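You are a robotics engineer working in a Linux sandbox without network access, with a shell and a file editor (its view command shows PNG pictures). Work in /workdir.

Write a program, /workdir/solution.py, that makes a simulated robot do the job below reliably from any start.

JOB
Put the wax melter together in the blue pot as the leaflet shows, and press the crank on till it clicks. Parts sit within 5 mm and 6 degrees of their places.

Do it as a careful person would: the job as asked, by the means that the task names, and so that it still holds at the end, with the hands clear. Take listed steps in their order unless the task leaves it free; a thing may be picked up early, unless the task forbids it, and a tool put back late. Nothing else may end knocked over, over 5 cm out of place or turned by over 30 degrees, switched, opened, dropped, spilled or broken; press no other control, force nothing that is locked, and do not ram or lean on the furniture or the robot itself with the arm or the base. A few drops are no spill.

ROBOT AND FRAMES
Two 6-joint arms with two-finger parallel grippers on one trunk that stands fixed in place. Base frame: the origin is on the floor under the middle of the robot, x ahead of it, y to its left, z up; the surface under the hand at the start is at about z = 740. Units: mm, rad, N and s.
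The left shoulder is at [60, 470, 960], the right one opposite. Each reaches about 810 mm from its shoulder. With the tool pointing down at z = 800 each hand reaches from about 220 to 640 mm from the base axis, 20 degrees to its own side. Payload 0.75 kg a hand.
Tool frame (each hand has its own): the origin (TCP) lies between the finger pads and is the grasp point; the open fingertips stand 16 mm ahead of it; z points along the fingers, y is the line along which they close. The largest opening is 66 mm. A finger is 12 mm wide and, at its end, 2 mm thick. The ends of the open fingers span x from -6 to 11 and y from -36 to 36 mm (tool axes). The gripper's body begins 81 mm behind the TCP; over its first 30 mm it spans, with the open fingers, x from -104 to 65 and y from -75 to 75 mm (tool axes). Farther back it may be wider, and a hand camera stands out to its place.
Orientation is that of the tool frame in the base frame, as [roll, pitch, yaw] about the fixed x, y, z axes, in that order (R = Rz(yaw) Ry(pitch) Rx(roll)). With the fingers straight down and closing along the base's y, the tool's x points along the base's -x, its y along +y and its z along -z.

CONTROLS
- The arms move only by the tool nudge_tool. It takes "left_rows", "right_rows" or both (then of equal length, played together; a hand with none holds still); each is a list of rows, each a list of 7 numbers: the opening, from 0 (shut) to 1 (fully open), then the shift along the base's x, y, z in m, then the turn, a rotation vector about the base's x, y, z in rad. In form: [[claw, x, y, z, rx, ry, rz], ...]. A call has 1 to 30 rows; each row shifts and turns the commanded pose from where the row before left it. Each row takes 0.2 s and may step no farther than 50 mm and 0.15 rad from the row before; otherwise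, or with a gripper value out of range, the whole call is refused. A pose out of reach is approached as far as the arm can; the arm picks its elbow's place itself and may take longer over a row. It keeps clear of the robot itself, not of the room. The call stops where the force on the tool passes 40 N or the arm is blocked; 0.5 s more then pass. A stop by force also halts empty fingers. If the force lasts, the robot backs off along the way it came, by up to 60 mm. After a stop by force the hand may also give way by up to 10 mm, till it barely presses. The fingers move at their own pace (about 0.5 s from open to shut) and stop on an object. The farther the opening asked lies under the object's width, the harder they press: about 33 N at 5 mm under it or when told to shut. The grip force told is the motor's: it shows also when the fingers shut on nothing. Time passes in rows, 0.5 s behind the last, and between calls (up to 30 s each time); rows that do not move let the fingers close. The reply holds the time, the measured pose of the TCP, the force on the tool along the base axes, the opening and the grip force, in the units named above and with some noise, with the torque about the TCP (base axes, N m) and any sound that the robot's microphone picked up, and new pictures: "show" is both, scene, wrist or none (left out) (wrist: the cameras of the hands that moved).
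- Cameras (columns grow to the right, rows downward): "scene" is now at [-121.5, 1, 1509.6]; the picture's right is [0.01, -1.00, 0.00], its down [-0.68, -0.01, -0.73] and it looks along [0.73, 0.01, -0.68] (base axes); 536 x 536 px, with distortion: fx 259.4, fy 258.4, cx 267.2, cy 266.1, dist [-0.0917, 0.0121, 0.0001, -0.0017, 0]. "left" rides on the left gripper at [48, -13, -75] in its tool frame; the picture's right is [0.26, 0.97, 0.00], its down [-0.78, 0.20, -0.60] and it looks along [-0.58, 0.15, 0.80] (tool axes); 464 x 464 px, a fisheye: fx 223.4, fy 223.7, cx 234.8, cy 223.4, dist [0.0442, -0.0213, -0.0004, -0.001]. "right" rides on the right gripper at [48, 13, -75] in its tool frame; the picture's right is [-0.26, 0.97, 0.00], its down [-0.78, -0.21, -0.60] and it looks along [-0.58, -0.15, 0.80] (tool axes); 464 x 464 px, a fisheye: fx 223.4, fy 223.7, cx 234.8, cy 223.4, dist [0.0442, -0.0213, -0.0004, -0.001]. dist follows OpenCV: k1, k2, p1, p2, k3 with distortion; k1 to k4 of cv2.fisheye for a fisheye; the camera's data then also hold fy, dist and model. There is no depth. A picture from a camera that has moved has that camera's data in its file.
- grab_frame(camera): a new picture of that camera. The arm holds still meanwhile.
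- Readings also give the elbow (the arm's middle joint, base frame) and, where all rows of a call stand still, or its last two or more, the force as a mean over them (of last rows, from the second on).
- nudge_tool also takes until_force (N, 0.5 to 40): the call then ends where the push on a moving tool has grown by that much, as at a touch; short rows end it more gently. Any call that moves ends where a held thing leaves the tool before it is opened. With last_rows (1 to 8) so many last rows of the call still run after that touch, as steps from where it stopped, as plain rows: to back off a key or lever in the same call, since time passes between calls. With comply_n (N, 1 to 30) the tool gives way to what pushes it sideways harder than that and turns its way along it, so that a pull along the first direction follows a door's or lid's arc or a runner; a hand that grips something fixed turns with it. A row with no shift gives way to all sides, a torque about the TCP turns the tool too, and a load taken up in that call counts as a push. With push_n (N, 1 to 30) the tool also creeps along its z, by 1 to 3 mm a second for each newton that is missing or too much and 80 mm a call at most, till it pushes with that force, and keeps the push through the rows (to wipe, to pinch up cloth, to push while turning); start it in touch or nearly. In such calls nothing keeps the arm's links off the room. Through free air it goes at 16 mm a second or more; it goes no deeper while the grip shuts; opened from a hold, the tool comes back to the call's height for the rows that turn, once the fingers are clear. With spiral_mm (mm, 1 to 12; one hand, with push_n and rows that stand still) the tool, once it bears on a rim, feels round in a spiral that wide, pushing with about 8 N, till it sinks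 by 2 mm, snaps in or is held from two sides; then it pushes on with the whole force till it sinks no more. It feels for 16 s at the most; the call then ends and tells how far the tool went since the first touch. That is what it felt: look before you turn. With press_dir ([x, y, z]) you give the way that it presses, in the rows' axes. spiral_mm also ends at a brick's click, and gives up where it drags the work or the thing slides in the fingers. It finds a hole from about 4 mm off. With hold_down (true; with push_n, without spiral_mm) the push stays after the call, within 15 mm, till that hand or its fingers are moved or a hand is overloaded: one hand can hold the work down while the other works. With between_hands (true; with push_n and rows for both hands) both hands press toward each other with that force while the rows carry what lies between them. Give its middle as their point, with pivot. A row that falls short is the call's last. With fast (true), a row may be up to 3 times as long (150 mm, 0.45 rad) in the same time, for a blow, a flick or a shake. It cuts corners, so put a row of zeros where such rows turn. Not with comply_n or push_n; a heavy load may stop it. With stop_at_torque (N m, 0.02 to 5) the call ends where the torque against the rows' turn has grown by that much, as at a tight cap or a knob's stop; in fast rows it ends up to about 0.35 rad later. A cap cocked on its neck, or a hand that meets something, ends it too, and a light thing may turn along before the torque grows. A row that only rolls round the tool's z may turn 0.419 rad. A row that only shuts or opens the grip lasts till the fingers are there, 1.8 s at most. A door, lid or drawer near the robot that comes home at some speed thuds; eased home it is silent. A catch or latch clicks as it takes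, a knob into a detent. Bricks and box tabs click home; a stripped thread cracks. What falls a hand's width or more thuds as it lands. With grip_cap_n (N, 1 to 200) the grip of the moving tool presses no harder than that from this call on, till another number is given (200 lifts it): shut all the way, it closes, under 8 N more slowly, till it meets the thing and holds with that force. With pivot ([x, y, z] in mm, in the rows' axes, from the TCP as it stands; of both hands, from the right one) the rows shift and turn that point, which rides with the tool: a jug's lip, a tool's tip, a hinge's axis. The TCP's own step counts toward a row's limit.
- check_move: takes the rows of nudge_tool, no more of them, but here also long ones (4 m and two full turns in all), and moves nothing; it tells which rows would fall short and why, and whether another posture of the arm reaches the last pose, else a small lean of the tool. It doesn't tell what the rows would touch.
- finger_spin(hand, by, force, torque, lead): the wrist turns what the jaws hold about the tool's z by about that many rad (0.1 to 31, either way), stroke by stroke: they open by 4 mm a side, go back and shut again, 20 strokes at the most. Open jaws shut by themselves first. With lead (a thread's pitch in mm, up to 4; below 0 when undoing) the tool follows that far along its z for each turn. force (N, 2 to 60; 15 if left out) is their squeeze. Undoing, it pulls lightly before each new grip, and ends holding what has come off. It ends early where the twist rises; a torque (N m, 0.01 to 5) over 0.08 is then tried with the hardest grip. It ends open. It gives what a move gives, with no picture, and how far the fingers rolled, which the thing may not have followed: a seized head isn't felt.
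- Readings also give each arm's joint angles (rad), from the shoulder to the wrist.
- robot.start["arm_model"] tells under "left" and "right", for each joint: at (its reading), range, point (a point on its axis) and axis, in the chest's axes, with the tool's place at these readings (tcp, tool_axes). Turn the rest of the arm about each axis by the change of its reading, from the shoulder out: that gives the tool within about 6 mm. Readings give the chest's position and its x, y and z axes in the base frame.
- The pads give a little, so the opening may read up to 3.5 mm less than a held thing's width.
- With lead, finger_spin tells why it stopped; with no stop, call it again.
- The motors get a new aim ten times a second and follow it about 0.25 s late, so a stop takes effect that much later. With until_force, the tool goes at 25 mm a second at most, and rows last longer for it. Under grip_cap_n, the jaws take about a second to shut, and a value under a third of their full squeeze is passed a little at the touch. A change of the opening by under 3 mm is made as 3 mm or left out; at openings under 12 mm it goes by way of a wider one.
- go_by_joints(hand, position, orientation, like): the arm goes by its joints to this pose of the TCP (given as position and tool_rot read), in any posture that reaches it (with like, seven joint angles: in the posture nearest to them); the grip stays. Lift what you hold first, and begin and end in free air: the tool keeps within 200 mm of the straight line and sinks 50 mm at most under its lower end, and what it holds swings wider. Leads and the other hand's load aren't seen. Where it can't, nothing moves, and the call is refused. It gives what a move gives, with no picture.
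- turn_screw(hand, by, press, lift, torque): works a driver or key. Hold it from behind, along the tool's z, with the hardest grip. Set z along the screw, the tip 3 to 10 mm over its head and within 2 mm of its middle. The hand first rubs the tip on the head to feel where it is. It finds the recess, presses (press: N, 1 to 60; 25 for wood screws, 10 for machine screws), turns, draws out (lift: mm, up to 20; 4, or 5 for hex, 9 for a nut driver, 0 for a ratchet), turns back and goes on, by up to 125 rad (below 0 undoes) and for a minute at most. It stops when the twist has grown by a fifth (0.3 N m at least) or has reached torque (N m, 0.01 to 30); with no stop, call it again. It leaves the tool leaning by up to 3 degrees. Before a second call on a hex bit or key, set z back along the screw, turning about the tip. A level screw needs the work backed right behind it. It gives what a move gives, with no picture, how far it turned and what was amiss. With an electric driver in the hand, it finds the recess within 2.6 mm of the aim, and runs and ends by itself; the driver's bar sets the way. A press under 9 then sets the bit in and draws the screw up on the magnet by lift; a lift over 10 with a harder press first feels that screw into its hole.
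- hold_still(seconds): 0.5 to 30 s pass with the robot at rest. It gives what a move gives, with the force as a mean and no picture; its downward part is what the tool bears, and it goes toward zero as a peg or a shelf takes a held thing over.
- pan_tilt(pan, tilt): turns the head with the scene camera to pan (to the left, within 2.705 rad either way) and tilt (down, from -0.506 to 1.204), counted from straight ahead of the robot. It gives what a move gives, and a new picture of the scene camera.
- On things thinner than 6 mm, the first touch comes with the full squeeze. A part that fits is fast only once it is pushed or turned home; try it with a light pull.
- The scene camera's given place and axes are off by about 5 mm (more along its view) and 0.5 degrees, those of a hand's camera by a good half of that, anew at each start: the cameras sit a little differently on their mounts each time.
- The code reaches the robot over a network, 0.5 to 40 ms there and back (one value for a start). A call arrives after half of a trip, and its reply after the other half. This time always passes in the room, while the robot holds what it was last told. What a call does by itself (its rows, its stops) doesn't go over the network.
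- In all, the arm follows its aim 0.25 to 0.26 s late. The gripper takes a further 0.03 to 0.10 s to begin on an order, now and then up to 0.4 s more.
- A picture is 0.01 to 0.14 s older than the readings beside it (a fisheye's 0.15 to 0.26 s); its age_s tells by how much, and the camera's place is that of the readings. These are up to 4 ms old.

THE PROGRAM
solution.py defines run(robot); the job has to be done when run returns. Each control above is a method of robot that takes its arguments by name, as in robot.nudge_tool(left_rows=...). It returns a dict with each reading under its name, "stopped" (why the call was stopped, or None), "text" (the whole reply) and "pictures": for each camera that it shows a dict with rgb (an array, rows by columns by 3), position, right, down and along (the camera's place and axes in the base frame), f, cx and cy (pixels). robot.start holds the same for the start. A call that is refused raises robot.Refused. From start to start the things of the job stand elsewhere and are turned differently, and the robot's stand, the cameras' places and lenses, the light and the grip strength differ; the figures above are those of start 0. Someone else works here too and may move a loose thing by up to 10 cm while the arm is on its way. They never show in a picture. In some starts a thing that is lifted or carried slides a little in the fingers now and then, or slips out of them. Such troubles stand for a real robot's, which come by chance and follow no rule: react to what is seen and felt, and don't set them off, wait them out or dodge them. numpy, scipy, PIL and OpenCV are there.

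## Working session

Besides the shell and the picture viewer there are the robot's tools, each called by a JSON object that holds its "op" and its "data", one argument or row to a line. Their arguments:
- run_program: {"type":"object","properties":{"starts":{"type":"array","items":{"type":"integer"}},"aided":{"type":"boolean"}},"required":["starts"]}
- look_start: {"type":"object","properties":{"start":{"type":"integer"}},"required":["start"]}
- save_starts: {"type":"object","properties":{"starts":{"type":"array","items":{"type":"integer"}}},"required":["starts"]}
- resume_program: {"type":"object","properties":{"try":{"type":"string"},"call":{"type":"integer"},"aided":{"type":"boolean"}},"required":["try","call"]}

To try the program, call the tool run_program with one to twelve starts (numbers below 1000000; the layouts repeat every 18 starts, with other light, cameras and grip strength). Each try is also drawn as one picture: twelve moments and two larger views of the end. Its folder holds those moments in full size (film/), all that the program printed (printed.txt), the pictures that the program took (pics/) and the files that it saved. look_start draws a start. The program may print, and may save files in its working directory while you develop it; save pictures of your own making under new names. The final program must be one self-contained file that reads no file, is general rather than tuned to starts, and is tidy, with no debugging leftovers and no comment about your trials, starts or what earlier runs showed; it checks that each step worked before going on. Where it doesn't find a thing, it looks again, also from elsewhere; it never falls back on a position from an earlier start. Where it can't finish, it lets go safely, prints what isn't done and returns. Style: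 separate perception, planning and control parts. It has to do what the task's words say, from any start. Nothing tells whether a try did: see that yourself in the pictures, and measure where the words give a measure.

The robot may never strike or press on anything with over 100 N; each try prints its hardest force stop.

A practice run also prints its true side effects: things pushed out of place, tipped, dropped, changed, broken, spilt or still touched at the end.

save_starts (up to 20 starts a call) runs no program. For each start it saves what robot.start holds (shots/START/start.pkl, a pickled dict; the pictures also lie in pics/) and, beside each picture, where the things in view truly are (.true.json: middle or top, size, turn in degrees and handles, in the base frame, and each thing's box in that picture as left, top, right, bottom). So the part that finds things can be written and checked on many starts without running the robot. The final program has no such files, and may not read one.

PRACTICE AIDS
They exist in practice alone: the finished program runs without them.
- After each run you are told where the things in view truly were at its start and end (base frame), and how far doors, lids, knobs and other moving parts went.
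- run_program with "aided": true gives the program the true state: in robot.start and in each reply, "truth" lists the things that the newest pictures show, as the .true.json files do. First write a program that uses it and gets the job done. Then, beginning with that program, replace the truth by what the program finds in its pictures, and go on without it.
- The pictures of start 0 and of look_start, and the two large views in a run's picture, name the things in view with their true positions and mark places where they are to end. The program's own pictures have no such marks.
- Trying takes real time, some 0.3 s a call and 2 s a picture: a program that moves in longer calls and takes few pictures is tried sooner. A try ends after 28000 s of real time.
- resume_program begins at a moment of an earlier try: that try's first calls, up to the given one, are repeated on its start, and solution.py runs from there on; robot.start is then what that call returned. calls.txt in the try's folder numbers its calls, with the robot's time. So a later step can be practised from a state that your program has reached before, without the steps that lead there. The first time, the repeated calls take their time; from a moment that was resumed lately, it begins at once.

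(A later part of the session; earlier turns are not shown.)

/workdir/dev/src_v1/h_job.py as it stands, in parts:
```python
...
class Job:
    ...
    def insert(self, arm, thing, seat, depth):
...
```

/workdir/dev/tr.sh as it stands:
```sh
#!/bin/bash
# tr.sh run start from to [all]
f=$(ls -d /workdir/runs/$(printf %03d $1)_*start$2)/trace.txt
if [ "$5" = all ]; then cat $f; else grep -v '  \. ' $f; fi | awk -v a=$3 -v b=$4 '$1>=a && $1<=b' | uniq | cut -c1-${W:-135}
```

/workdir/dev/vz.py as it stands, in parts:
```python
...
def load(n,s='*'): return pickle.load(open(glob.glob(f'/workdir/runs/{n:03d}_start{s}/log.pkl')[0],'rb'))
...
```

```bash
cd /workdir && cat dev/debug.py
```

```text
# ---- development tracing
import pickle, traceback, time, builtins
np.set_printoptions(precision=1, suppress=True, linewidth=220)
LOG = []; SNAP = []; TRUTH = {}; TRACE = []
TN = {'pot':'water pot','lid':'melter lid','strainer':'wax strainer','thermometer':'dial thermometer','block':'stirrer block'}
def fv(v, d=1): return ','.join(f'{x:.{d}f}' for x in v)
def fp(p): return f'({fv(p[:3,3])} y{yaw_of(p)/DEG:.1f} t{tilt_of(p)/DEG:.1f})'
def ft(n):
    t = TRUTH.get(TN.get(n, n))
    if not t: return ''
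    y = wrapped(t['yaw']+90,360); o = {'pot': 11, 'lid': 19, 'crank': -26}.get(n, 0) * (t['tilt'] < 30)
    return f" T[{t['centre'][0]-o*math.cos(y*DEG):.1f},{t['centre'][1]-o*math.sin(y*DEG):.1f},{t['foot_top_z'][0]:.0f} y{y:.0f} t{t['tilt']}]"
def say(*a): TRACE.append(' '.join(map(str, (len(LOG)-1, *a))))
def print(*a): say('PRINT', *a); builtins.print(len(LOG)-1, *a)
class Spy:
    def __init__(s, r): s.r = r; s.start = r.start; s.Refused = r.Refused; s.note('start', {}, r.start)
    def note(s, n, k, o):
        LOG.append((n, k, {**o, 'pictures': {c: {a: b for a, b in p.items() if a != 'rgb'} for c, p in o.get('pictures', {}).items()}}))
        if o.get('pictures'): TRUTH.update({t['name']: t for t in o.get('truth', [])})
        extra = [l for l in o.get('text', '').split('\n') if l and not l.startswith(('clock', 'left_', 'right_', 'chest', 'head pan', 'left joints', 'right joints'))]
        if extra and n == 'nudge_tool': print('!', extra)
    def __getattr__(s, n):
        def f(**k):
            o = getattr(s.r, n)(**k); s.note(n, k, o); return o
        return f
def wrap(cls, name, after=None, before=None):
    old = globals()[name] if cls is None else getattr(cls, name)
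    def new(s, *a, **k):
        b = before(s, *a, **k) if before else None
        try: r = old(s, *a, **k)
        except Trouble:
            if name.startswith('measure'): after(s, None, *a, **k)
            raise
        if after: after(s, r, *a, **k)
        return r
    if cls is None: globals()[name] = new
    else: setattr(cls, name, new)
JOB = []
wrap(Job, '__init__', lambda s, r, *a: JOB.append(s))
def snap(views, tag):
    for v in views: SNAP.append((tag, v.call, v.hand, v.camera(), v.camera(v.hand), [(t.name, t.pose, t.holder) for t in JOB[0].everything()]))
def _look(s, v): v.call = len(LOG) - 1
wrap(Arm, 'look', _look)
def _follow(s, r, path, *a, **k):
    import sys
    who = [sys._getframe(i).f_code.co_name for i in range(2, 6)]; who = '<'.join([w for w in who if w != 'new'][:2])
    o = LOG[-1][2]
    say(f'   . {s.hand[0]} {who} at', fv(s.tool[:3,3]), 'e', fv(s.tool[:3,3]-s.errors.tool(path[-1])[:3,3]), 'eq', fv((s.q-path[-1])*1e3,0), 'bias', fv(s.bias*1e3,0), 'F', fv(o[s.hand+'_ft_force'],0), 'w', s.opening)
wrap(Arm, 'follow', _follow)
wrap(Arm, 'grip', lambda s, r, o, **k: o < 1 and say('grip ->', s.opening, LOG[-1][2][s.hand+'_gripper_force']))
wrap(Arm, 'enter', lambda s, r, pose, point: say('enter', r, 'off', fv(-s.miss(pose, point))))
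def see(views, t): say('  see', t.name, f'{likeness(views, t, JOB[0].everything()):.2f}', fp(t.pose) + ft(t.name))
def _stack(s, r, views):
    snap(views, 'stack')
    for t in s.stack():
        if t.name == s.built[-1] or t.name in ('pot', 'wax pot', 'lid'): see(views, t)
wrap(Job, 'measure_stack', _stack)
wrap(None, 'track', lambda views, r, t, o, *a: t in JOB[0].things.values() and (snap(views, 'track'), see(views, t)))
wrap(None, 'read_dial', lambda views, r, t: say('  dial', fp(views[0].tool @ t.pose if t.holder else t.pose) + ft(t.name)))
wrap(None, 'seek', lambda views, r, n, *a: say('  seek', n, f'{r[0]:.2f}', fp(r[1].pose) + ft(n)))
wrap(Job, 'search', lambda s, r, views, *a: snap(views, 'search'))
def _r0(view, t, o): t._before = t.pose
def _held(view, r, t, o):
    snap([view], 'held'); d = t.pose @ inverse(t._before)
    say('held', t.name, f'{r:.2f}', 'shift', fv(apply(d, PAD)-PAD), 'turn', fv(difference(t._before, t.pose)[3:]/DEG), fp(view.tool @ t.pose) + ft(t.name))
wrap(None, 'track_held', _held, _r0)
wrap(Job, 'survey', lambda s, r: [say('found', n, fp(t.pose) + ft(n)) for n, t in s.things.items()] + [say(h, fv(a.errors.joints.value/DEG), fv(a.errors.flange.value[:3])) for h, a in s.arms.items()])
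wrap(Job, 'arm_for', lambda s, r, p, t: say('PLAN', t.name, r.hand, f'cost {p.cost:.1f} lean {180-tilt_of(p.grasp)/DEG:.0f} q', fv(r.errors.angles(t.pose @ p.grasp), 2), '>', fv(r.errors.angles(p.goal @ p.grasp), 2), 'goal', fp(p.goal)))
wrap(Job, 'lower', lambda s, r, arm, t, way, *a, **k: (say if r else print)('lowered', t.name, r, 'off', fv(difference(way[-1], arm.tool @ t.pose) / (1,1,1,DEG,DEG,DEG))))
wrap(Job, 'check', lambda s, r, *a: say('CHECK', a[-1], f'{r/DEG:.1f}'))
wrap(None, 'plan_shove', lambda e, r, pot, way, *a: say('SHOVE', e.hand, fp(r), 'q', fv(e.angles(r), 2), 'way', fv(way)))
def _play(moves, r, **k):
    if len(moves) > 1: say('   both', *[f"{a.hand[0]} {fv(apply(a.tool, FINGERTIP))} F {fv(r[a.hand+'_ft_force'],0)}" for a in moves])
wrap(None, 'play', _play)
_run = run
def run(robot):
    t0 = time.time()
    try: _run(Spy(robot))
    except Exception: print(traceback.format_exc())
    print('clock', LOG[-1][2].get('clock'), 'cpu', round(time.process_time()), 'wall', round(time.time()-t0))
    pickle.dump((LOG, SNAP), open('log.pkl', 'wb'))
    pickle.dump({h: [u.value for u in a.errors.unknowns()] for h, a in JOB[0].arms.items()}, open('errors.pkl', 'wb'))
    open('trace.txt', 'w').write('\n'.join(TRACE) + '\n')
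```

```bash
cd /workdir && W=220 dev/tr.sh 9 5 143 153 all; python3 - <<'E'
import pickle,sys
sys.path.insert(0,'.')
LOG,_=pickle.load(open('runs/009_start5/log.pkl','rb')) if False else (None,None)
E
sed -n 1,40p dev/rel.py; grep -n "^14[7-9]\|^15[0-2]" runs/009_start5/calls.txt | cut -c1-400
```

```text
144    . l slide<pick at 509.5,228.1,877.1 e -0.4,-1.2,-0.6 eq 3,-0,3,-2,-5,2 bias 2,-3,8,-1,-6,-3 F -8,4,0 w 23.2
145    . l slide<pick at 507.9,228.3,852.6 e -2.0,-1.0,0.6 eq 3,-7,10,1,-6,-1 bias 1,-1,3,-1,-4,-3 F 1,-1,3 w 23.2
146    . l slide<settle at 508.5,228.6,838.5 e -1.4,-0.8,0.5 eq 2,-3,5,1,-1,-4 bias 0,-0,2,-1,-4,-3 F 1,-2,3 w 23.2
147    . l creep<settle at 510.3,228.9,837.8 e 0.5,-0.4,-0.2 eq -0,-1,3,0,-7,-2 bias 0,-0,2,-2,-2,-3 F 4,-1,0 w 23.2
148 grip -> 2.0 23.9
149 PRINT ! ['stopped in row 6 (left hand): the held thing left the tool; the commanded pose is now the measured one']
149 PRINT Trouble: a move was stopped: stopped in row 6 (left hand): the held thing left the tool; the commanded pose is now the measured one
151    . l let_go<recover at 510.5,229.1,875.1 e 0.0,0.0,0.0 eq 0,0,0,0,0,0 bias 0,-0,2,-2,-2,-3 F -0,-0,0 w 0.0
153    . l slide<let_go at 509.2,228.9,913.0 e -1.0,-0.0,-2.2 eq -0,2,4,3,-2,-0 bias 0,-1,1,-2,-2,-3 F -0,0,-2 w 14.0
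# true poses relative to the pot over time: rel.py run start [all]
from eng import *
def relative(LOG,c):
    T={}
    for i in range(c+1):
        if LOG[i][2]['pictures']:
            now={t['name']:t for t in LOG[i][2].get('truth',[])}
            if 'water pot' in now:
                for n in FITTINGS:
                    if TN[n] in now: T[n]=(i,inverse(true_pose(now['water pot']))@true_pose(now[TN[n]]),now[TN[n]]['tilt'])
    return T
def fmt(T,age=False):
    return ' | '.join(f"{n[:4]}{'@%d'%i if age else ''} {fv(p[:3,3]-(0,dict(strainer=PORT_Y,stopper=PORT_Y,thermometer=BOSS_Y).get(n,0),seat_height(n)-740),0)}"+('' if n in ANY_TURN else f" y{wrapped(yaw_of(p),SYMMETRY[n] or 6.2832)/DEG:.0f}")+(f' t{tl}' if tl>1 else '') for n in FITTINGS if n in T for i,p,tl in [T[n]] if length(p[:2,3])<60)
if __name__=='__main__':
    LOG,SNAP=runlog(int(sys.argv[1]),sys.argv[2]); last=''
    for c,l in enumerate(LOG):
        if l[2]['pictures']:
            s=fmt({n:x for n,x in relative(LOG,c).items() if x[0]==c})
            if s!=last and c>int(sys.argv[3]): print(c,s)
            last=s
147:147 284.0 s nudge_tool
148:148 285.7 s nudge_tool
149:149 287.8 s nudge_tool
150:150 288.9 s nudge_tool
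151:151 289.8 s nudge_tool
152:152 291.2 s nudge_tool
```

```bash
cd /workdir && for s in 1 3 10 5; do echo == $s; grep -v '  \. ' runs/009_start$s/trace.txt | grep "CHECK\|lowered\|held\|enter False\|PRINT" | cut -c1-150; done
```

```text
== 1
91 held trivet 0.88 shift -0.6,0.7,0.1 turn 0.5,0.3,-0.3 (288.5,-11.2,841.3 y-41.4 t0.6) T[288.0,-14.0,840 y-42 t0]
100 lowered trivet True off 0.8,-0.3,0.2,0.1,-0.1,-0.1
109 CHECK trivet -0.2
128 held wax pot 0.80 shift 2.2,-0.7,0.1 turn 0.6,-0.2,-0.2 (286.0,-10.3,843.8 y-64.3 t0.9) T[287.0,-13.0,841 y-62 t1]
141 lowered wax pot True off 0.1,-1.9,-0.6,-0.3,0.1,-0.1
149 CHECK wax pot 0.0
164 held stirrer 0.72 shift -1.0,-0.8,0.8 turn -0.2,0.3,4.6 (289.0,-11.9,806.5 y-45.7 t0.6) T[290.0,-12.0,804 y-45 t0]
171 lowered stirrer True off 0.9,2.5,1.6,0.5,-0.1,0.0
179 CHECK stirrer 0.3
197 held lid 0.80 shift -0.1,-0.4,0.5 turn 0.0,0.1,-0.2 (288.4,-15.4,924.1 y-39.9 t0.1) T[288.7,-14.5,922 y-41 t0]
210 lowered lid True off 0.7,1.1,0.6,0.3,-0.2,0.0
218 CHECK lid -0.4
233 held strainer 0.69 shift -0.3,0.9,0.3 turn -0.3,-0.1,0.0 (312.1,9.8,879.0 y-86.9 t0.1) T[312.0,7.0,878 y-163 t0]
240 lowered strainer True off 0.2,0.2,-0.4,-0.1,0.2,-0.3
249 CHECK strainer 0.0
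264 held stopper 0.54 shift -0.5,-0.4,0.2 turn 0.0,0.5,-0.1 (313.3,14.7,888.7 y-109.3 t0.4) T[313.0,11.0,888 y-109 t0]
271 lowered stopper True off 0.0,-0.4,-0.5,-0.1,-0.1,0.1
280 CHECK stopper 0.0
294 held thermometer 0.61 shift -1.0,-0.2,0.9 turn 0.8,0.1,0.0 (265.0,-41.3,888.3 y-41.4 t0.7) T[263.0,-39.0,887 y-42 t1]
301 lowered thermometer True off 0.4,-0.5,-0.8,-0.2,0.1,0.0
310 CHECK thermometer 0.7
325 held crank 0.73 shift 1.9,0.4,-1.2 turn -0.3,2.3,-3.7 (287.5,-13.6,926.4 y-36.8 t2.5) T[288.5,-14.0,923 y-38 t0]
334 PRINT ! ['heard: snap']
334 lowered crank True off -0.6,1.6,1.7,0.5,0.2,-0.3
343 CHECK crank -0.0
376 PRINT clock 637.4 cpu 63 wall 710
== 3
92 held trivet 0.89 shift -0.8,-0.6,-0.0 turn 0.1,0.6,0.0 (325.3,-18.0,843.9 y-24.5 t0.4) T[320.0,-14.0,842 y-24 t0]
102 lowered trivet True off 1.2,-0.4,-0.3,0.1,0.1,0.2
111 CHECK trivet 0.3
132 held wax pot 0.82 shift -1.0,-0.2,0.2 turn 0.7,-0.2,-0.1 (326.2,-17.5,843.5 y-46.8 t1.2) T[322.0,-14.0,840 y-54 t1]
147 lowered wax pot True off 0.2,-2.4,0.0,-0.3,-0.1,-0.0
155 CHECK wax pot 0.0
170 held stirrer 0.69 shift -0.4,0.0,-0.4 turn 0.3,-0.3,3.8 (326.2,-21.2,802.3 y151.2 t0.5) T[322.0,-18.0,802 y-24 t0]
177 lowered stirrer True off 0.9,1.0,0.4,0.4,-0.2,0.0
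185 CHECK stirrer 1.2
207 held lid 0.87 shift -0.2,-0.5,-0.1 turn 0.0,0.0,-0.5 (326.6,-15.2,922.7 y154.2 t0.5) T[322.2,-12.0,922 y155 t0]
226 lowered lid True off 0.6,0.1,1.1,0.3,-0.3,0.1
234 CHECK lid -0.2
239 PRINT Trouble: the strainer is no longer where it was
258 held strainer 0.80 shift 0.3,0.7,-0.3 turn -0.2,-0.1,0.0 (311.9,-47.4,877.5 y-92.7 t0.4) T[307.0,-43.0,876 y137 t0]
264 lowered strainer True off -0.2,-0.9,-0.8,-0.3,-0.2,0.1
273 CHECK strainer 0.0
288 held stopper 0.74 shift 0.3,-0.2,0.2 turn 0.4,0.1,-0.0 (313.4,-48.0,888.7 y88.1 t0.9) T[309.0,-44.0,889 y83 t1]
299 lowered stopper True off -0.0,0.1,-0.4,-0.2,-0.6,0.2
308 CHECK stopper 0.0
324 held thermometer 0.65 shift 0.0,0.5,-0.7 turn -0.1,0.7,-0.1 (342.9,13.3,891.0 y155.4 t1.3) T[338.0,16.0,890 y157 t2]
335 lowered thermometer True off -0.1,-1.6,1.1,-0.1,-0.2,-0.0
344 CHECK thermometer -1.2
359 held crank 0.82 shift -0.4,1.1,0.3 turn -0.6,0.2,0.0 (490.4,-352.5,774.9 y-0.6 t0.7) T[491.0,-345.5,774 y1 t0]
364 lowered crank True off 1.8,-0.8,0.7,-0.0,-0.4,-0.1
381 held crank 0.83 shift 0.4,0.1,-0.3 turn -0.7,0.2,1.0 (327.7,-17.1,923.8 y153.4 t0.9) T[323.6,-14.6,923 y154 t0]
387 PRINT ! ['heard: snap']
387 lowered crank True off 0.2,-0.8,0.0,0.2,0.1,-0.2
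396 CHECK crank -0.6
429 PRINT clock 717.8 cpu 66 wall 767
== 10
95 held trivet 0.82 shift 0.3,-0.1,-0.2 turn -0.2,0.0,0.0 (331.9,-5.5,842.0 y-131.9 t0.4) T[329.0,-4.0,841 y48 t1]
104 lowered trivet True off -0.8,-0.7,-0.3,-0.1,-0.1,0.1
113 CHECK trivet 0.1
131 held wax pot 0.78 shift -2.5,0.1,0.1 turn -1.1,-0.2,-0.6 (333.1,-6.3,844.5 y-19.1 t1.1) T[329.0,-5.0,841 y-17 t1]
146 lowered wax pot True off 1.9,-0.8,-0.7,-0.2,-0.1,0.2
154 CHECK wax pot 0.0
170 held stirrer 0.74 shift -0.6,0.1,2.0 turn -0.6,0.6,-2.0 (331.7,-5.0,806.1 y-130.5 t0.7) T[329.0,-5.0,807 y50 t1]
175 lowered stirrer True off 0.5,0.6,-1.6,0.4,0.1,-0.0
184 CHECK stirrer 1.7
205 held lid 0.87 shift -0.4,-2.3,-0.1 turn 0.1,0.2,0.1 (333.2,-8.8,922.9 y-133.9 t0.2) T[329.0,-8.1,923 y-133 t0]
225 lowered lid True off 0.8,0.6,-0.0,0.1,-0.2,-0.2
233 CHECK lid -0.6
249 held strainer 0.79 shift 0.7,-0.9,-0.2 turn 0.1,0.4,-0.0 (354.0,-25.4,867.8 y2.2 t1.0) T[351.0,-24.0,867 y-51 t1]
265 lowered strainer True off 1.1,-1.8,-0.1,-0.4,-0.3,-0.1
274 CHECK strainer 0.0
279 PRINT Trouble: the stopper is no longer where it was
297 held stopper 0.78 shift -0.1,-0.4,-0.4 turn -0.2,0.7,0.1 (358.2,-31.7,884.9 y-19.6 t0.9) T[355.0,-31.0,886 y-20 t0]
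304 lowered stopper True off -0.4,1.4,-0.9,0.0,0.1,0.4
312 CHECK stopper 0.0
328 held thermometer 0.65 shift -0.5,-0.5,0.6 turn 0.4,-1.3,-0.0 (305.0,20.5,888.4 y-132.7 t1.4) T[300.0,23.0,889 y-132 t1]
337 lowered thermometer True off 1.2,2.4,-1.0,0.5,-0.4,-0.5
346 CHECK thermometer 0.6
361 held crank 0.78 shift -0.1,0.4,-0.9 turn -0.6,-0.1,0.8 (332.0,-4.6,922.8 y-134.1 t1.1) T[328.9,-3.7,922 y-134 t1]
369 PRINT ! ['heard: snap']
369 lowered crank True off -1.1,-0.9,0.3,0.1,-0.1,-0.0
377 CHECK crank -0.6
411 PRINT clock 699.2 cpu 65 wall 764
== 5
111 held trivet 0.83 shift -0.4,1.4,-0.1 turn -0.3,0.0,-0.2 (334.2,-9.8,845.8 y-26.4 t0.3) T[328.0,-13.0,842 y-26 t1]
124 lowered trivet True off -0.0,-1.7,-0.3,-0.2,-0.2,0.1
133 CHECK trivet -0.7
149 PRINT ! ['stopped in row 6 (left hand): the held thing left the tool; the commanded pose is now the measured one']
149 PRINT Trouble: a move was stopped: stopped in row 6 (left hand): the held thing left the tool; the commanded pose is now the measured one
177 held wax pot 0.73 shift 0.8,1.4,5.4 turn -1.0,-0.1,-0.4 (335.2,-3.9,834.4 y-25.9 t1.1) T[329.0,-9.0,829 y-39 t2]
192 lowered wax pot True off 1.7,-1.9,0.2,-0.2,-0.2,0.0
200 CHECK wax pot 0.0
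217 held stirrer 0.66 shift 0.6,0.4,-0.9 turn -0.3,-0.4,5.1 (330.8,-13.9,805.3 y149.0 t0.1) T[326.0,-15.0,802 y-31 t0]
224 lowered stirrer True off 2.1,2.8,1.7,0.5,-0.2,0.2
232 CHECK stirrer -0.4
252 held lid 0.84 shift -0.2,-0.4,-0.2 turn -0.2,-0.3,-1.1 (334.5,-9.0,926.7 y154.7 t0.4) T[327.9,-10.6,924 y153 t0]
272 lowered lid True off 0.4,0.9,2.5,0.5,-0.3,0.0
280 CHECK lid -0.4
295 held strainer 0.74 shift 0.2,0.3,-0.6 turn -0.1,-0.8,0.0 (322.4,-45.2,883.6 y-93.3 t1.8) T[317.0,-48.0,880 y-103 t1]
303 lowered strainer True off 2.4,-2.8,0.2,-0.3,-0.0,0.3
312 CHECK strainer 0.0
327 held stopper 0.57 shift -0.6,-0.9,-0.2 turn -0.1,0.3,-0.0 (322.5,-40.1,889.2 y-115.1 t0.6) T[317.0,-43.0,887 y-125 t1]
337 lowered stopper True off -0.5,-1.3,-1.4,-0.2,-0.1,-0.1
346 CHECK stopper 0.0
361 held thermometer 0.66 shift 0.5,-0.6,0.5 turn -0.7,1.8,0.4 (352.9,17.3,890.6 y154.4 t2.1) T[348.0,19.0,887 y151 t1]
372 lowered thermometer True off 0.1,-1.3,1.6,-0.1,-0.1,-0.1
381 CHECK thermometer -0.2
395 held crank 0.74 shift -0.0,0.6,0.9 turn -0.4,-1.3,-0.5 (484.8,-361.8,771.8 y-134.4 t0.0) T[478.6,-365.4,772 y-135 t0]
399 lowered crank True off 0.4,1.5,-0.6,0.1,0.1,0.3
416 held crank 0.77 shift -0.4,-0.6,0.1 turn -0.4,0.1,-0.9 (338.6,-14.3,925.4 y156.2 t0.6) T[333.2,-15.4,923 y156 t1]
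424 PRINT ! ['heard: snap']
424 lowered crank True off 0.8,0.6,0.7,0.8,0.0,0.3
433 CHECK crank 0.9
468 PRINT clock 781.7 cpu 72 wall 815
```

{"op": "run_program", "data": {
  "starts": [18,20,22,24,25,26,27,29,30,31,32,33],
  "aided": true
}}

```text
start 18: the program ran to its end; ended at 705 s after 414 calls; force stops 0; side effects: none; picture: runs/010_start18/film.png
truly, at the start (base frame, mm): water pot middle [537.0, 18.0, 807.0], turned -167.0 degrees; trivet middle [378.0, 242.0, 751.0], turned -90.0 degrees; wax pot middle [516.0, 306.0, 791.0], turned -90.0 degrees; stirrer middle [353.0, -265.0, 820.0], turned -90.0 degrees; melter lid middle [492.0, -275.0, 766.0], turned -90.0 degrees; wax strainer middle [541.0, 201.0, 760.0], turned -84.0 degrees; stopper middle [363.0, 352.0, 755.0], turned -90.0 degrees; dial thermometer middle [354.0, -356.0, 784.0], turned -90.0 degrees; crank middle [537.0, -392.0, 753.0], turned 17.0 degrees; pot tray middle [448.0, 270.0, 746.0], turned -90.0 degrees; stirrer block middle [353.0, -295.0, 760.0], turned -90.0 degrees; lid tray middle [448.0, -310.0, 746.0], turned -90.0 degrees
truly, at the end (base frame, mm): water pot middle [450.0, 4.0, 807.0], turned -168.0 degrees; wax pot middle [448.0, 14.0, 807.0], turned -144.0 degrees; melter lid middle [453.0, -4.0, 870.0], turned -168.0 degrees; wax strainer middle [482.0, 23.0, 855.0], turned -50.0 degrees; stopper middle [483.0, 22.0, 874.0], turned -56.0 degrees; dial thermometer middle [410.0, 7.0, 848.0], turned -167.0 degrees; crank middle [442.0, 42.0, 914.0], turned -167.0 degrees; stirrer block middle [352.0, -296.0, 760.0], turned -90.0 degrees; lid tray middle [448.0, -310.0, 746.0], turned -90.0 degrees; pot tray middle [448.0,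 270.0, 746.0], turned -90.0 degrees
53 Trouble: the pot is no longer where it was
375 ! ['heard: snap']
414 clock 705.2 cpu 72 wall 867

start 20: the program ran to its end; ended at 907 s after 533 calls; force stops 0; side effects: none; picture: runs/010_start20/film.png
truly, at the start (base frame, mm): water pot middle [502.0, -67.0, 807.0], turned -179.0 degrees; trivet middle [377.0, 224.0, 751.0], turned -95.0 degrees; wax pot middle [520.0, 275.0, 791.0], turned -95.0 degrees; stirrer middle [344.0, -265.0, 820.0], turned -90.0 degrees; melter lid middle [483.0, -276.0, 766.0], turned -90.0 degrees; wax strainer middle [532.0, 160.0, 760.0], turned -95.0 degrees; stopper middle [372.0, 335.0, 755.0], turned -95.0 degrees; dial thermometer middle [343.0, -356.0, 784.0], turned -90.0 degrees; crank middle [506.0, -394.0, 753.0], turned -41.0 degrees; pot tray middle [449.0, 245.0, 746.0], turned -95.0 degrees; stirrer block middle [343.0, -295.0, 760.0], turned -90.0 degrees; lid tray middle [438.0, -311.0, 746.0], turned -90.0 degrees; melter leaflet middle [765.0, -18.0, 873.0], turned -82.0 degrees
truly, at the end (base frame, mm): water pot middle [501.0, -71.0, 807.0], turned 174.0 degrees; wax pot middle [502.0, -60.0, 807.0], turned -124.0 degrees; stirrer middle [502.0, -59.0, 835.0], turned -4.0 degrees; melter lid middle [500.0, -79.0, 870.0], turned 175.0 degrees; wax strainer middle [535.0, -62.0, 855.0], turned -80.0 degrees; stopper middle [536.0, -61.0, 874.0], turned -96.0 degrees; dial thermometer middle [464.0, -56.0, 848.0], turned 176.0 degrees; crank middle [505.0, -33.0, 914.0], turned 173.0 degrees; pot tray middle [449.0, 245.0, 746.0], turned -95.0 degrees
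230 Trouble: the strainer is no longer where it was
328 lowered thermometer False off -0.5,1.9,57.2,0.2,-0.1,-0.1
339 lowered thermometer False off 2.4,5.3,54.6,0.9,-0.1,-0.1
370 Trouble: the fingers have not closed on the crank
385 Trouble: the fingers have not closed on the crank
408 lowered crank False off 1.2,1.4,5.7,0.4,-0.4,-0.1
431 lowered crank False off 4.7,1.0,7.9,0.8,-1.1,-0.0
450 Trouble: the pot is no longer where it was
488 ! ['heard: snap']
533 clock 906.7 cpu 99 wall 1115

start 22: the program ran to its end; ended at 685 s after 414 calls; force stops 0; side effects: none; picture: runs/010_start22/film.png
truly, at the start (base frame, mm): water pot middle [529.0, -20.0, 807.0], turned -113.0 degrees; trivet middle [379.0, 241.0, 751.0], turned -89.0 degrees; wax pot middle [517.0, 307.0, 791.0], turned -89.0 degrees; stirrer middle [353.0, -265.0, 820.0], turned -90.0 degrees; melter lid middle [492.0, -275.0, 766.0], turned -90.0 degrees; wax strainer middle [526.0, 167.0, 760.0], turned 151.0 degrees; stopper middle [363.0, 351.0, 755.0], turned -89.0 degrees; dial thermometer middle [353.0, -356.0, 784.0], turned -90.0 degrees; crank middle [524.0, -388.0, 753.0], turned -111.0 degrees; stirrer block middle [353.0, -295.0, 760.0], turned -90.0 degrees; pot tray middle [449.0, 270.0, 746.0], turned -89.0 degrees; lid tray middle [448.0, -310.0, 746.0], turned -90.0 degrees
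truly, at the end (base frame, mm): water pot middle [523.0, -23.0, 807.0], turned -120.0 degrees; trivet middle [515.0, -20.0, 752.0], turned 60.0 degrees; wax pot middle [514.0, -17.0, 807.0], turned -163.0 degrees; stirrer middle [513.0, -17.0, 835.0], turned -121.0 degrees; melter lid middle [530.0, -26.0, 871.0], turned -119.0 degrees; wax strainer middle [530.0, 13.0, 855.0], turned 54.0 degrees; stopper middle [530.0, 14.0, 874.0], turned 174.0 degrees; dial thermometer middle [495.0, -50.0, 848.0], turned -118.0 degrees; crank middle [490.0, -3.0, 914.0], turned -120.0 degrees; stirrer block middle [353.0, -295.0, 760.0], turned -90.0 degrees; lid tray middle [448.0, -310.0, 746.0], turned -90.0 degrees; pot tray middle [449.0, 270.0, 746.0], turned -89.0 degrees
371 ! ['heard: snap']
414 clock 685.4 cpu 68 wall 892

start 24: the program ran to its end; ended at 803 s after 495 calls; force stops 1, the hardest at 40 N; side effects: none; picture: runs/010_start24/film.png
truly, at the start (base frame, mm): water pot middle [505.0, -27.0, 807.0], turned 2.0 degrees; trivet middle [397.0, 203.0, 751.0], turned -89.0 degrees; wax pot middle [534.0, 270.0, 791.0], turned -89.0 degrees; stirrer middle [342.0, -286.0, 820.0], turned -84.0 degrees; melter lid middle [481.0, -282.0, 766.0], turned -84.0 degrees; wax strainer middle [597.0, 153.0, 760.0], turned -10.0 degrees; stopper middle [380.0, 313.0, 755.0], turned -89.0 degrees; dial thermometer middle [352.0, -377.0, 784.0], turned -84.0 degrees; crank middle [507.0, -390.0, 762.0], turned -84.0 degrees; stirrer block middle [345.0, -316.0, 760.0], turned -84.0 degrees; pot tray middle [466.0, 233.0, 746.0], turned -89.0 degrees; lid tray middle [441.0, -321.0, 746.0], turned -84.0 degrees
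truly, at the end (base frame, mm): water pot middle [506.0, -27.0, 807.0], turned 7.0 degrees; trivet middle [507.0, -38.0, 752.0], turned 7.0 degrees; wax pot middle [507.0, -39.0, 807.0], turned -102.0 degrees; stirrer middle [507.0, -38.0, 835.0], turned -1.0 degrees; melter lid middle [505.0, -19.0, 870.0], turned 6.0 degrees; wax strainer middle [474.0, -41.0, 855.0], turned 18.0 degrees; stopper middle [474.0, -41.0, 874.0], turned -61.0 degrees; dial thermometer middle [545.0, -33.0, 848.0], turned 6.0 degrees; crank middle [511.0, -64.0, 914.0], turned 7.0 degrees; stirrer block middle [346.0, -316.0, 760.0], turned -84.0 degrees; lid tray middle [442.0, -321.0, 746.0], turned -84.0 degrees; pot tray middle [467.0, 233.0, 746.0], turned -89.0 degrees
 40 N']
444 ! ['stops so far: 1, the hardest at 40 N']
445 ! ['stops so far: 1, the hardest at 40 N']
446 ! ['stops so far: 1, the hardest at 40 N']
447 ! ['stops so far: 1, the hardest at 40 N']
448 ! ['stops so far: 1, the hardest at 40 N']
449 ! ['stops so far: 1, the hardest at 40 N']
450 ! ['stops so far: 1, the hardest at 40 N']
451 ! ['heard: snap', 'stops so far: 1, the hardest at 40 N']
452 ! ['stops so far: 1, the hardest at 40 N']
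453 ! ['stops so far: 1, the hardest at 40 N']
454 ! ['stops so far: 1, the hardest at 40 N']
455 ! ['stops so far: 1, the hardest at 40 N']
456 ! ['stops so far: 1, the hardest at 40 N']
457 ! ['stops so far: 1, the hardest at 40 N']
458 ! ['stops so far: 1, the hardest at 40 N']
459 ! ['stops so far: 1, the hardest at 40 N']
460 ! ['stops so far: 1, the hardest at 40 N']
461 ! ['stops so far: 1, the hardest at 40 N']
462 ! ['stops so far: 1, the hardest at 40 N']
463 ! ['stops so far: 1, the hardest at 40 N']
464 ! ['stops so far: 1, the hardest at 40 N']
465 ! ['stops so far: 1, the hardest at 40 N']
466 ! ['stops so far: 1, the hardest at 40 N']
467 ! ['stops so far: 1, the hardest at 40 N']
468 ! ['stops so far: 1, the hardest at 40 N']
469 ! ['stops so far: 1, the hardest at 40 N']
470 ! ['stops so far: 1, the hardest at 40 N']
471 ! ['stops so far: 1, the hardest at 40 N']
472 ! ['stops so far: 1, the hardest at 40 N']
473 ! ['stops so far: 1, the hardest at 40 N']
474 ! ['stops so far: 1, the hardest at 40 N']
475 ! ['stops so far: 1, the hardest at 40 N']
476 ! ['stops so far: 1, the hardest at 40 N']
477 ! ['stops so far: 1, the hardest at 40 N']
478 ! ['stops so far: 1, the hardest at 40 N']
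479 ! ['stops so far: 1, the hardest at 40 N']
480 ! ['stops so far: 1, the hardest at 40 N']
481 ! ['stops so far: 1, the hardest at 40 N']
482 ! ['stops so far: 1, the hardest at 40 N']
483 ! ['stops so far: 1, the hardest at 40 N']
484 ! ['stops so far: 1, the hardest at 40 N']
485 ! ['stops so far: 1, the hardest at 40 N']
486 ! ['stops so far: 1, the hardest at 40 N']
487 ! ['stops so far: 1, the hardest at 40 N']
488 ! ['stops so far: 1, the hardest at 40 N']
489 ! ['stops so far: 1, the hardest at 40 N']
490 ! ['stops so far: 1, the hardest at 40 N']
491 ! ['stops so far: 1, the hardest at 40 N']
492 ! ['stops so far: 1, the hardest at 40 N']
493 ! ['stops so far: 1, the hardest at 40 N']
494 ! ['stops so far: 1, the hardest at 40 N']
495 ! ['stops so far: 1, the hardest at 40 N']
495 clock 802.5 cpu 75 wall 1010

start 25: the program ran to its end; ended at 684 s after 404 calls; force stops 0; side effects: none; picture: runs/010_start25/film.png
truly, at the start (base frame, mm): water pot middle [447.0, 8.0, 807.0], turned -94.0 degrees; trivet middle [327.0, 241.0, 751.0], turned -91.0 degrees; wax pot middle [466.0, 302.0, 791.0], turned -91.0 degrees; stirrer middle [299.0, -276.0, 820.0], turned -87.0 degrees; melter lid middle [438.0, -279.0, 766.0], turned -87.0 degrees; wax strainer middle [442.0, 184.0, 760.0], turned -106.0 degrees; stopper middle [315.0, 351.0, 755.0], turned -91.0 degrees; dial thermometer middle [304.0, -367.0, 784.0], turned -87.0 degrees; crank middle [487.0, -396.0, 753.0], turned 176.0 degrees; pot tray middle [398.0, 267.0, 746.0], turned -91.0 degrees; stirrer block middle [300.0, -306.0, 760.0], turned -87.0 degrees; lid tray middle [396.0, -316.0, 746.0], turned -87.0 degrees; melter leaflet middle [708.0, 12.0, 873.0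], turned -91.0 degrees
truly, at the end (base frame, mm): water pot middle [448.0, 13.0, 807.0], turned -88.0 degrees; wax pot middle [438.0, 11.0, 807.0], turned -109.0 degrees; melter lid middle [457.0, 11.0, 870.0], turned -86.0 degrees; wax strainer middle [436.0, 43.0, 855.0], turned -149.0 degrees; stopper middle [437.0, 43.0, 874.0], turned -157.0 degrees; dial thermometer middle [441.0, -28.0, 848.0], turned -86.0 degrees; crank middle [412.0, 8.0, 914.0], turned -86.0 degrees; stirrer block middle [299.0, -308.0, 760.0], turned -87.0 degrees; lid tray middle [396.0, -316.0, 746.0], turned -87.0 degrees; pot tray middle [398.0, 267.0, 746.0], turned -91.0 degrees
362 ! ['heard: snap']
404 clock 684.0 cpu 71 wall 882

start 26: the program ran to its end; ended at 854 s after 639 calls; force stops 0; side effects: none; picture: runs/010_start26/film.png
truly, at the start (base frame, mm): water pot middle [559.0, -75.0, 807.0], turned -85.0 degrees; trivet middle [438.0, 166.0, 751.0], turned -85.0 degrees; wax pot middle [569.0, 243.0, 791.0], turned -85.0 degrees; stirrer middle [388.0, -327.0, 820.0], turned -88.0 degrees; melter lid middle [527.0, -334.0, 766.0], turned -88.0 degrees; wax strainer middle [582.0, 111.0, 760.0], turned 128.0 degrees; stopper middle [413.0, 275.0, 755.0], turned -85.0 degrees; dial thermometer middle [391.0, -418.0, 784.0], turned -88.0 degrees; crank middle [545.0, -443.0, 762.0], turned -88.0 degrees; stirrer block middle [389.0, -357.0, 760.0], turned -88.0 degrees; pot tray middle [505.0, 201.0, 746.0], turned -85.0 degrees; lid tray middle [484.0, -370.0, 746.0], turned -88.0 degrees
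truly, at the end (base frame, mm): water pot middle [385.0, -26.0, 807.0], turned -88.0 degrees; wax pot middle [376.0, -27.0, 807.0], turned -173.0 degrees; stirrer middle [375.0, -30.0, 835.0], turned -88.0 degrees; melter lid middle [533.0, -333.0, 766.0], turned -88.0 degrees; wax strainer middle [582.0, 111.0, 760.0], turned 128.0 degrees; stopper middle [413.0, 275.0, 755.0], turned -85.0 degrees; dial thermometer middle [391.0, -418.0, 784.0], turned -88.0 degrees; crank middle [545.0, -443.0, 762.0], turned -88.0 degrees; stirrer block middle [389.0, -357.0, 760.0], turned -88.0 degrees; lid tray middle [484.0, -370.0, 746.0], turned -88.0 degrees
145 lowered wax pot False off 0.8,-2.9,66.2,-0.8,-0.2,-0.0
202 lowered stirrer False off 1.4,2.1,23.3,0.3,-0.1,-0.0
249 lowered lid False off 2.6,3.1,51.7,0.7,-0.1,0.0
258 lowered lid False off 1.0,1.1,51.8,0.5,-0.3,-0.2
269 lowered lid False off 1.3,1.9,51.8,0.6,-0.4,-0.1
280 lowered lid False off 0.6,0.6,51.5,0.8,-0.4,-0.1
290 lowered lid False off 1.9,1.9,52.4,1.0,-0.2,-0.1
298 lowered lid False off 0.5,1.7,51.8,0.9,-0.4,0.0
298 Trouble: the lid does not go in
333 lowered lid False off 0.6,1.8,51.4,0.9,0.1,-0.0
341 lowered lid False off 1.8,2.2,51.7,1.1,-0.7,0.0
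349 lowered lid False off 2.1,3.4,51.4,0.8,-0.5,-0.1
361 lowered lid False off 1.6,1.2,51.6,0.8,-0.6,-0.1
374 lowered lid False off 2.1,2.8,51.5,0.4,-0.7,0.0
383 lowered lid False off 1.6,2.8,51.6,0.8,-0.7,-0.0
383 Trouble: the lid does not go in
421 lowered lid False off 0.5,0.6,51.4,0.7,-0.1,-0.0
431 lowered lid False off 2.8,1.3,51.3,0.7,-0.6,0.1
439 lowered lid False off 1.4,1.3,51.6,0.3,-0.3,0.1
448 lowered lid False off 2.7,1.4,51.0,0.5,-0.2,-0.1
457 lowered lid False off 1.1,1.5,51.5,0.3,-0.4,-0.2
465 lowered lid False off 1.5,1.8,51.2,0.5,-0.4,0.1
465 Trouble: the lid does not go in
503 lowered lid False off 0.8,1.2,51.3,0.6,-0.3,-0.2
511 lowered lid False off 1.1,2.4,51.8,0.7,-0.4,-0.1
519 lowered lid False off 1.3,2.9,51.6,0.7,-0.4,-0.0
527 lowered lid False off 0.4,1.5,51.5,0.5,-0.4,-0.1
535 lowered lid False off 1.3,2.9,51.5,0.8,-0.4,0.1
547 lowered lid False off 1.0,2.9,51.8,0.6,-0.6,0.1
547 Trouble: the lid does not go in
584 lowered lid False off 2.2,3.1,51.6,0.6,-0.1,-0.2
592 lowered lid False off 1.0,1.7,51.7,0.3,-0.4,-0.1
601 lowered lid False off 1.0,2.8,52.1,0.5,-0.6,0.0
611 lowered lid False off 0.9,1.6,51.5,0.7,-0.3,-0.1
619 lowered lid False off 0.7,1.9,51.8,0.5,-0.4,-0.0
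628 lowered lid False off 0.4,2.1,51.9,0.5,-0.5,-0.1
628 Trouble: the lid does not go in
637 Stopped, as the lid does not go in. Not put in: lid, strainer, stopper, thermometer, crank
639 clock 853.9 cpu 66 wall 1019

start 27: the program ran to its end; ended at 770 s after 475 calls; force stops 0; side effects: none; picture: runs/010_start27/film.png
truly, at the start (base frame, mm): water pot middle [553.0, -33.0, 807.0], turned -178.0 degrees; trivet middle [436.0, 210.0, 751.0], turned -91.0 degrees; wax pot middle [576.0, 272.0, 791.0], turned -91.0 degrees; stirrer middle [403.0, -265.0, 820.0], turned -90.0 degrees; melter lid middle [542.0, -275.0, 766.0], turned -90.0 degrees; wax strainer middle [596.0, 158.0, 760.0], turned -91.0 degrees; stopper middle [423.0, 321.0, 755.0], turned -91.0 degrees; dial thermometer middle [404.0, -356.0, 784.0], turned -90.0 degrees; crank middle [571.0, -384.0, 753.0], turned -116.0 degrees; pot tray middle [507.0, 237.0, 746.0], turned -91.0 degrees; stirrer block middle [403.0, -295.0, 760.0], turned -90.0 degrees; lid tray middle [498.0, -310.0, 746.0], turned -90.0 degrees
truly, at the end (base frame, mm): water pot middle [556.0, -34.0, 807.0], turned -174.0 degrees; wax pot middle [555.0, -22.0, 807.0], turned -160.0 degrees; stirrer middle [554.0, -21.0, 835.0], turned 2.0 degrees; melter lid middle [555.0, -41.0, 870.0], turned -175.0 degrees; wax strainer middle [588.0, -20.0, 855.0], turned -67.0 degrees; stopper middle [590.0, -20.0, 878.0], turned -96.0 degrees; dial thermometer middle [515.0, -25.0, 848.0], turned -172.0 degrees; crank middle [551.0, 5.0, 914.0], turned -175.0 degrees; stirrer block middle [402.0, -295.0, 760.0], turned -90.0 degrees; lid tray middle [498.0, -310.0, 746.0], turned -90.0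 degrees; pot tray middle [507.0, 237.0, 746.0], turned -91.0 degrees
302 Trouble: the fingers have not closed on the stopper
315 Trouble: the fingers have not closed on the stopper
354 Trouble: the thermometer has turned
431 ! ['heard: snap']
475 clock 769.6 cpu 73 wall 952

start 29: the program ran to its end; ended at 830 s after 504 calls; force stops 0; side effects: none; picture: runs/010_start29/film.png
truly, at the start (base frame, mm): water pot middle [554.0, -4.0, 807.0], turned 110.0 degrees; trivet middle [437.0, 246.0, 751.0], turned -91.0 degrees; wax pot middle [576.0, 307.0, 791.0], turned -91.0 degrees; stirrer middle [386.0, -310.0, 820.0], turned -82.0 degrees; melter lid middle [525.0, -301.0, 766.0], turned -82.0 degrees; wax strainer middle [578.0, 173.0, 760.0], turned 75.0 degrees; stopper middle [424.0, 356.0, 755.0], turned -91.0 degrees; dial thermometer middle [398.0, -400.0, 784.0], turned -83.0 degrees; crank middle [584.0, -391.0, 753.0], turned 31.0 degrees; stirrer block middle [390.0, -339.0, 760.0], turned -82.0 degrees; lid tray middle [486.0, -342.0, 746.0], turned -82.0 degrees; pot tray middle [507.0, 273.0, 746.0], turned -91.0 degrees
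truly, at the end (base frame, mm): water pot middle [543.0, -2.0, 807.0], turned 116.0 degrees; wax pot middle [552.0, 2.0, 807.0], turned -173.0 degrees; melter lid middle [535.0, -5.0, 870.0], turned 115.0 degrees; wax strainer middle [566.0, -28.0, 855.0], turned 70.0 degrees; stopper middle [566.0, -27.0, 874.0], turned -122.0 degrees; dial thermometer middle [536.0, 39.0, 848.0], turned 116.0 degrees; crank middle [578.0, 14.0, 914.0], turned 114.0 degrees; stirrer block middle [391.0, -340.0, 760.0], turned -82.0 degrees; lid tray middle [486.0, -342.0, 746.0], turned -82.0 degrees; pot tray middle [508.0, 273.0, 746.0], turned -91.0 degrees
251 ! ['stopped in row 6 (left hand): the held thing left the tool; the commanded pose is now the measured one']
251 Trouble: a move was stopped: stopped in row 6 (left hand): the held thing left the tool; the commanded pose is now the measured one
270 Trouble: the fingers have not closed on the strainer
311 Trouble: the fingers have not closed on the stopper
327 Trouble: the fingers have not closed on the stopper
340 Trouble: the fingers have not closed on the stopper
463 ! ['heard: snap']
504 clock 829.5 cpu 71 wall 957

start 30: the program ran to its end; ended at 681 s after 411 calls; force stops 0; side effects: none; picture: runs/010_start30/film.png
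truly, at the start (base frame, mm): water pot middle [568.0, -17.0, 807.0], turned -61.0 degrees; trivet middle [428.0, 242.0, 751.0], turned -90.0 degrees; wax pot middle [566.0, 306.0, 791.0], turned -90.0 degrees; stirrer middle [401.0, -275.0, 820.0], turned -88.0 degrees; melter lid middle [540.0, -282.0, 766.0], turned -88.0 degrees; wax strainer middle [531.0, 178.0, 760.0], turned 87.0 degrees; stopper middle [413.0, 352.0, 755.0], turned -90.0 degrees; dial thermometer middle [404.0, -366.0, 784.0], turned -88.0 degrees; crank middle [558.0, -400.0, 753.0], turned -162.0 degrees; stirrer block middle [402.0, -305.0, 760.0], turned -88.0 degrees; lid tray middle [497.0, -318.0, 746.0], turned -88.0 degrees; pot tray middle [498.0, 270.0, 746.0], turned -90.0 degrees
truly, at the end (base frame, mm): water pot middle [481.0, -30.0, 807.0], turned -81.0 degrees; trivet middle [472.0, -35.0, 752.0], turned 100.0 degrees; wax pot middle [470.0, -34.0, 807.0], turned 170.0 degrees; stirrer middle [470.0, -34.0, 835.0], turned -79.0 degrees; melter lid middle [489.0, -31.0, 870.0], turned -80.0 degrees; wax strainer middle [464.0, -1.0, 855.0], turned 53.0 degrees; stopper middle [464.0, -1.0, 874.0], turned -147.0 degrees; dial thermometer middle [478.0, -72.0, 848.0], turned -79.0 degrees; crank middle [444.0, -39.0, 914.0], turned -81.0 degrees; stirrer block middle [401.0, -306.0, 760.0], turned -88.0 degrees; lid tray middle [497.0, -318.0, 746.0], turned -88.0 degrees; pot tray middle [498.0, 270.0, 746.0], turned -90.0 degrees
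375 ! ['heard: snap']
411 clock 681.4 cpu 68 wall 852

start 31: the program ran to its end; ended at 639 s after 387 calls; force stops 0; side effects: none; picture: runs/010_start31/film.png
truly, at the start (base frame, mm): water pot middle [515.0, -29.0, 807.0], turned -98.0 degrees; trivet middle [382.0, 232.0, 751.0], turned -88.0 degrees; wax pot middle [517.0, 301.0, 791.0], turned -88.0 degrees; stirrer middle [337.0, -282.0, 820.0], turned -83.0 degrees; melter lid middle [476.0, -276.0, 766.0], turned -83.0 degrees; wax strainer middle [543.0, 162.0, 760.0], turned -137.0 degrees; stopper middle [363.0, 342.0, 755.0], turned -88.0 degrees; dial thermometer middle [348.0, -372.0, 784.0], turned -83.0 degrees; crank middle [504.0, -383.0, 762.0], turned -83.0 degrees; stirrer block middle [340.0, -312.0, 760.0], turned -83.0 degrees; lid tray middle [436.0, -316.0, 746.0], turned -83.0 degrees; pot tray middle [451.0, 263.0, 746.0], turned -88.0 degrees
truly, at the end (base frame, mm): water pot middle [518.0, -32.0, 807.0], turned -104.0 degrees; trivet middle [508.0, -29.0, 752.0], turned -104.0 degrees; wax pot middle [508.0, -30.0, 807.0], turned -146.0 degrees; stirrer middle [507.0, -30.0, 835.0], turned -102.0 degrees; melter lid middle [527.0, -34.0, 870.0], turned -104.0 degrees; wax strainer middle [516.0, 4.0, 855.0], turned 163.0 degrees; stopper middle [516.0, 4.0, 874.0], turned -171.0 degrees; dial thermometer middle [499.0, -67.0, 848.0], turned -103.0 degrees; crank middle [482.0, -24.0, 914.0], turned -103.0 degrees; stirrer block middle [339.0, -313.0, 760.0], turned -83.0 degrees; lid tray middle [436.0, -316.0, 746.0], turned -83.0 degrees; pot tray middle [451.0, 263.0, 746.0], turned -88.0 degrees
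343 ! ['heard: snap']
387 clock 638.5 cpu 67 wall 826

start 32: the program ran to its end; ended at 702 s after 423 calls; force stops 0; side effects: none; picture: runs/010_start32/film.png
truly, at the start (base frame, mm): water pot middle [434.0, -24.0, 807.0], turned 92.0 degrees; trivet middle [328.0, 242.0, 751.0], turned -90.0 degrees; wax pot middle [466.0, 306.0, 791.0], turned -90.0 degrees; stirrer middle [289.0, -264.0, 820.0], turned -90.0 degrees; melter lid middle [428.0, -274.0, 766.0], turned -90.0 degrees; wax strainer middle [464.0, 181.0, 760.0], turned -47.0 degrees; stopper middle [313.0, 352.0, 755.0], turned -90.0 degrees; dial thermometer middle [289.0, -355.0, 784.0], turned -90.0 degrees; crank middle [442.0, -384.0, 762.0], turned -90.0 degrees; pot tray middle [398.0, 270.0, 746.0], turned -90.0 degrees; stirrer block middle [289.0, -294.0, 760.0], turned -90.0 degrees; lid tray middle [384.0, -309.0, 746.0], turned -90.0 degrees
truly, at the end (base frame, mm): water pot middle [440.0, -25.0, 807.0], turned 85.0 degrees; wax pot middle [452.0, -26.0, 807.0], turned -115.0 degrees; stirrer middle [452.0, -27.0, 835.0], turned -95.0 degrees; melter lid middle [433.0, -26.0, 871.0], turned 86.0 degrees; wax strainer middle [449.0, -61.0, 855.0], turned -95.0 degrees; stopper middle [449.0, -62.0, 874.0], turned -162.0 degrees; dial thermometer middle [454.0, 11.0, 848.0], turned 85.0 degrees; crank middle [479.0, -30.0, 914.0], turned 85.0 degrees; stirrer block middle [289.0, -295.0, 760.0], turned -91.0 degrees; lid tray middle [384.0, -309.0, 746.0], turned -90.0 degrees; pot tray middle [398.0, 270.0, 746.0], turned -90.0 degrees
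277 lowered strainer False off 1.8,-3.8,15.2,-0.2,0.6,-0.0
383 ! ['heard: snap']
423 clock 702.1 cpu 72 wall 892

start 33: the program ran to its end; ended at 670 s after 405 calls; force stops 0; side effects: none; picture: runs/010_start33/film.png
truly, at the start (base frame, mm): water pot middle [435.0, -15.0, 807.0], turned -91.0 degrees; trivet middle [328.0, 242.0, 751.0], turned -90.0 degrees; wax pot middle [466.0, 306.0, 791.0], turned -90.0 degrees; stirrer middle [303.0, -265.0, 820.0], turned -90.0 degrees; melter lid middle [442.0, -275.0, 766.0], turned -90.0 degrees; wax strainer middle [439.0, 189.0, 760.0], turned 88.0 degrees; stopper middle [313.0, 352.0, 755.0], turned -90.0 degrees; dial thermometer middle [303.0, -356.0, 784.0], turned -90.0 degrees; crank middle [457.0, -385.0, 762.0], turned -90.0 degrees; stirrer block middle [303.0, -295.0, 760.0], turned -90.0 degrees; pot tray middle [398.0, 270.0, 746.0], turned -90.0 degrees; lid tray middle [398.0, -310.0, 746.0], turned -90.0 degrees
truly, at the end (base frame, mm): water pot middle [437.0, -16.0, 807.0], turned -93.0 degrees; trivet middle [425.0, -16.0, 752.0], turned -92.0 degrees; wax pot middle [425.0, -17.0, 807.0], turned -112.0 degrees; stirrer middle [424.0, -17.0, 835.0], turned -92.0 degrees; melter lid middle [444.0, -19.0, 870.0], turned -92.0 degrees; wax strainer middle [427.0, 15.0, 855.0], turned 41.0 degrees; stopper middle [427.0, 15.0, 874.0], turned -162.0 degrees; dial thermometer middle [423.0, -56.0, 848.0], turned -92.0 degrees; crank middle [397.0, -17.0, 914.0], turned -93.0 degrees; stirrer block middle [302.0, -296.0, 760.0], turned -90.0 degrees; lid tray middle [398.0, -310.0, 746.0], turned -90.0 degrees; pot tray middle [398.0, 270.0, 746.0], turned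 -90.0 degrees
364 ! ['heard: snap']
405 clock 670.4 cpu 73 wall 870
```

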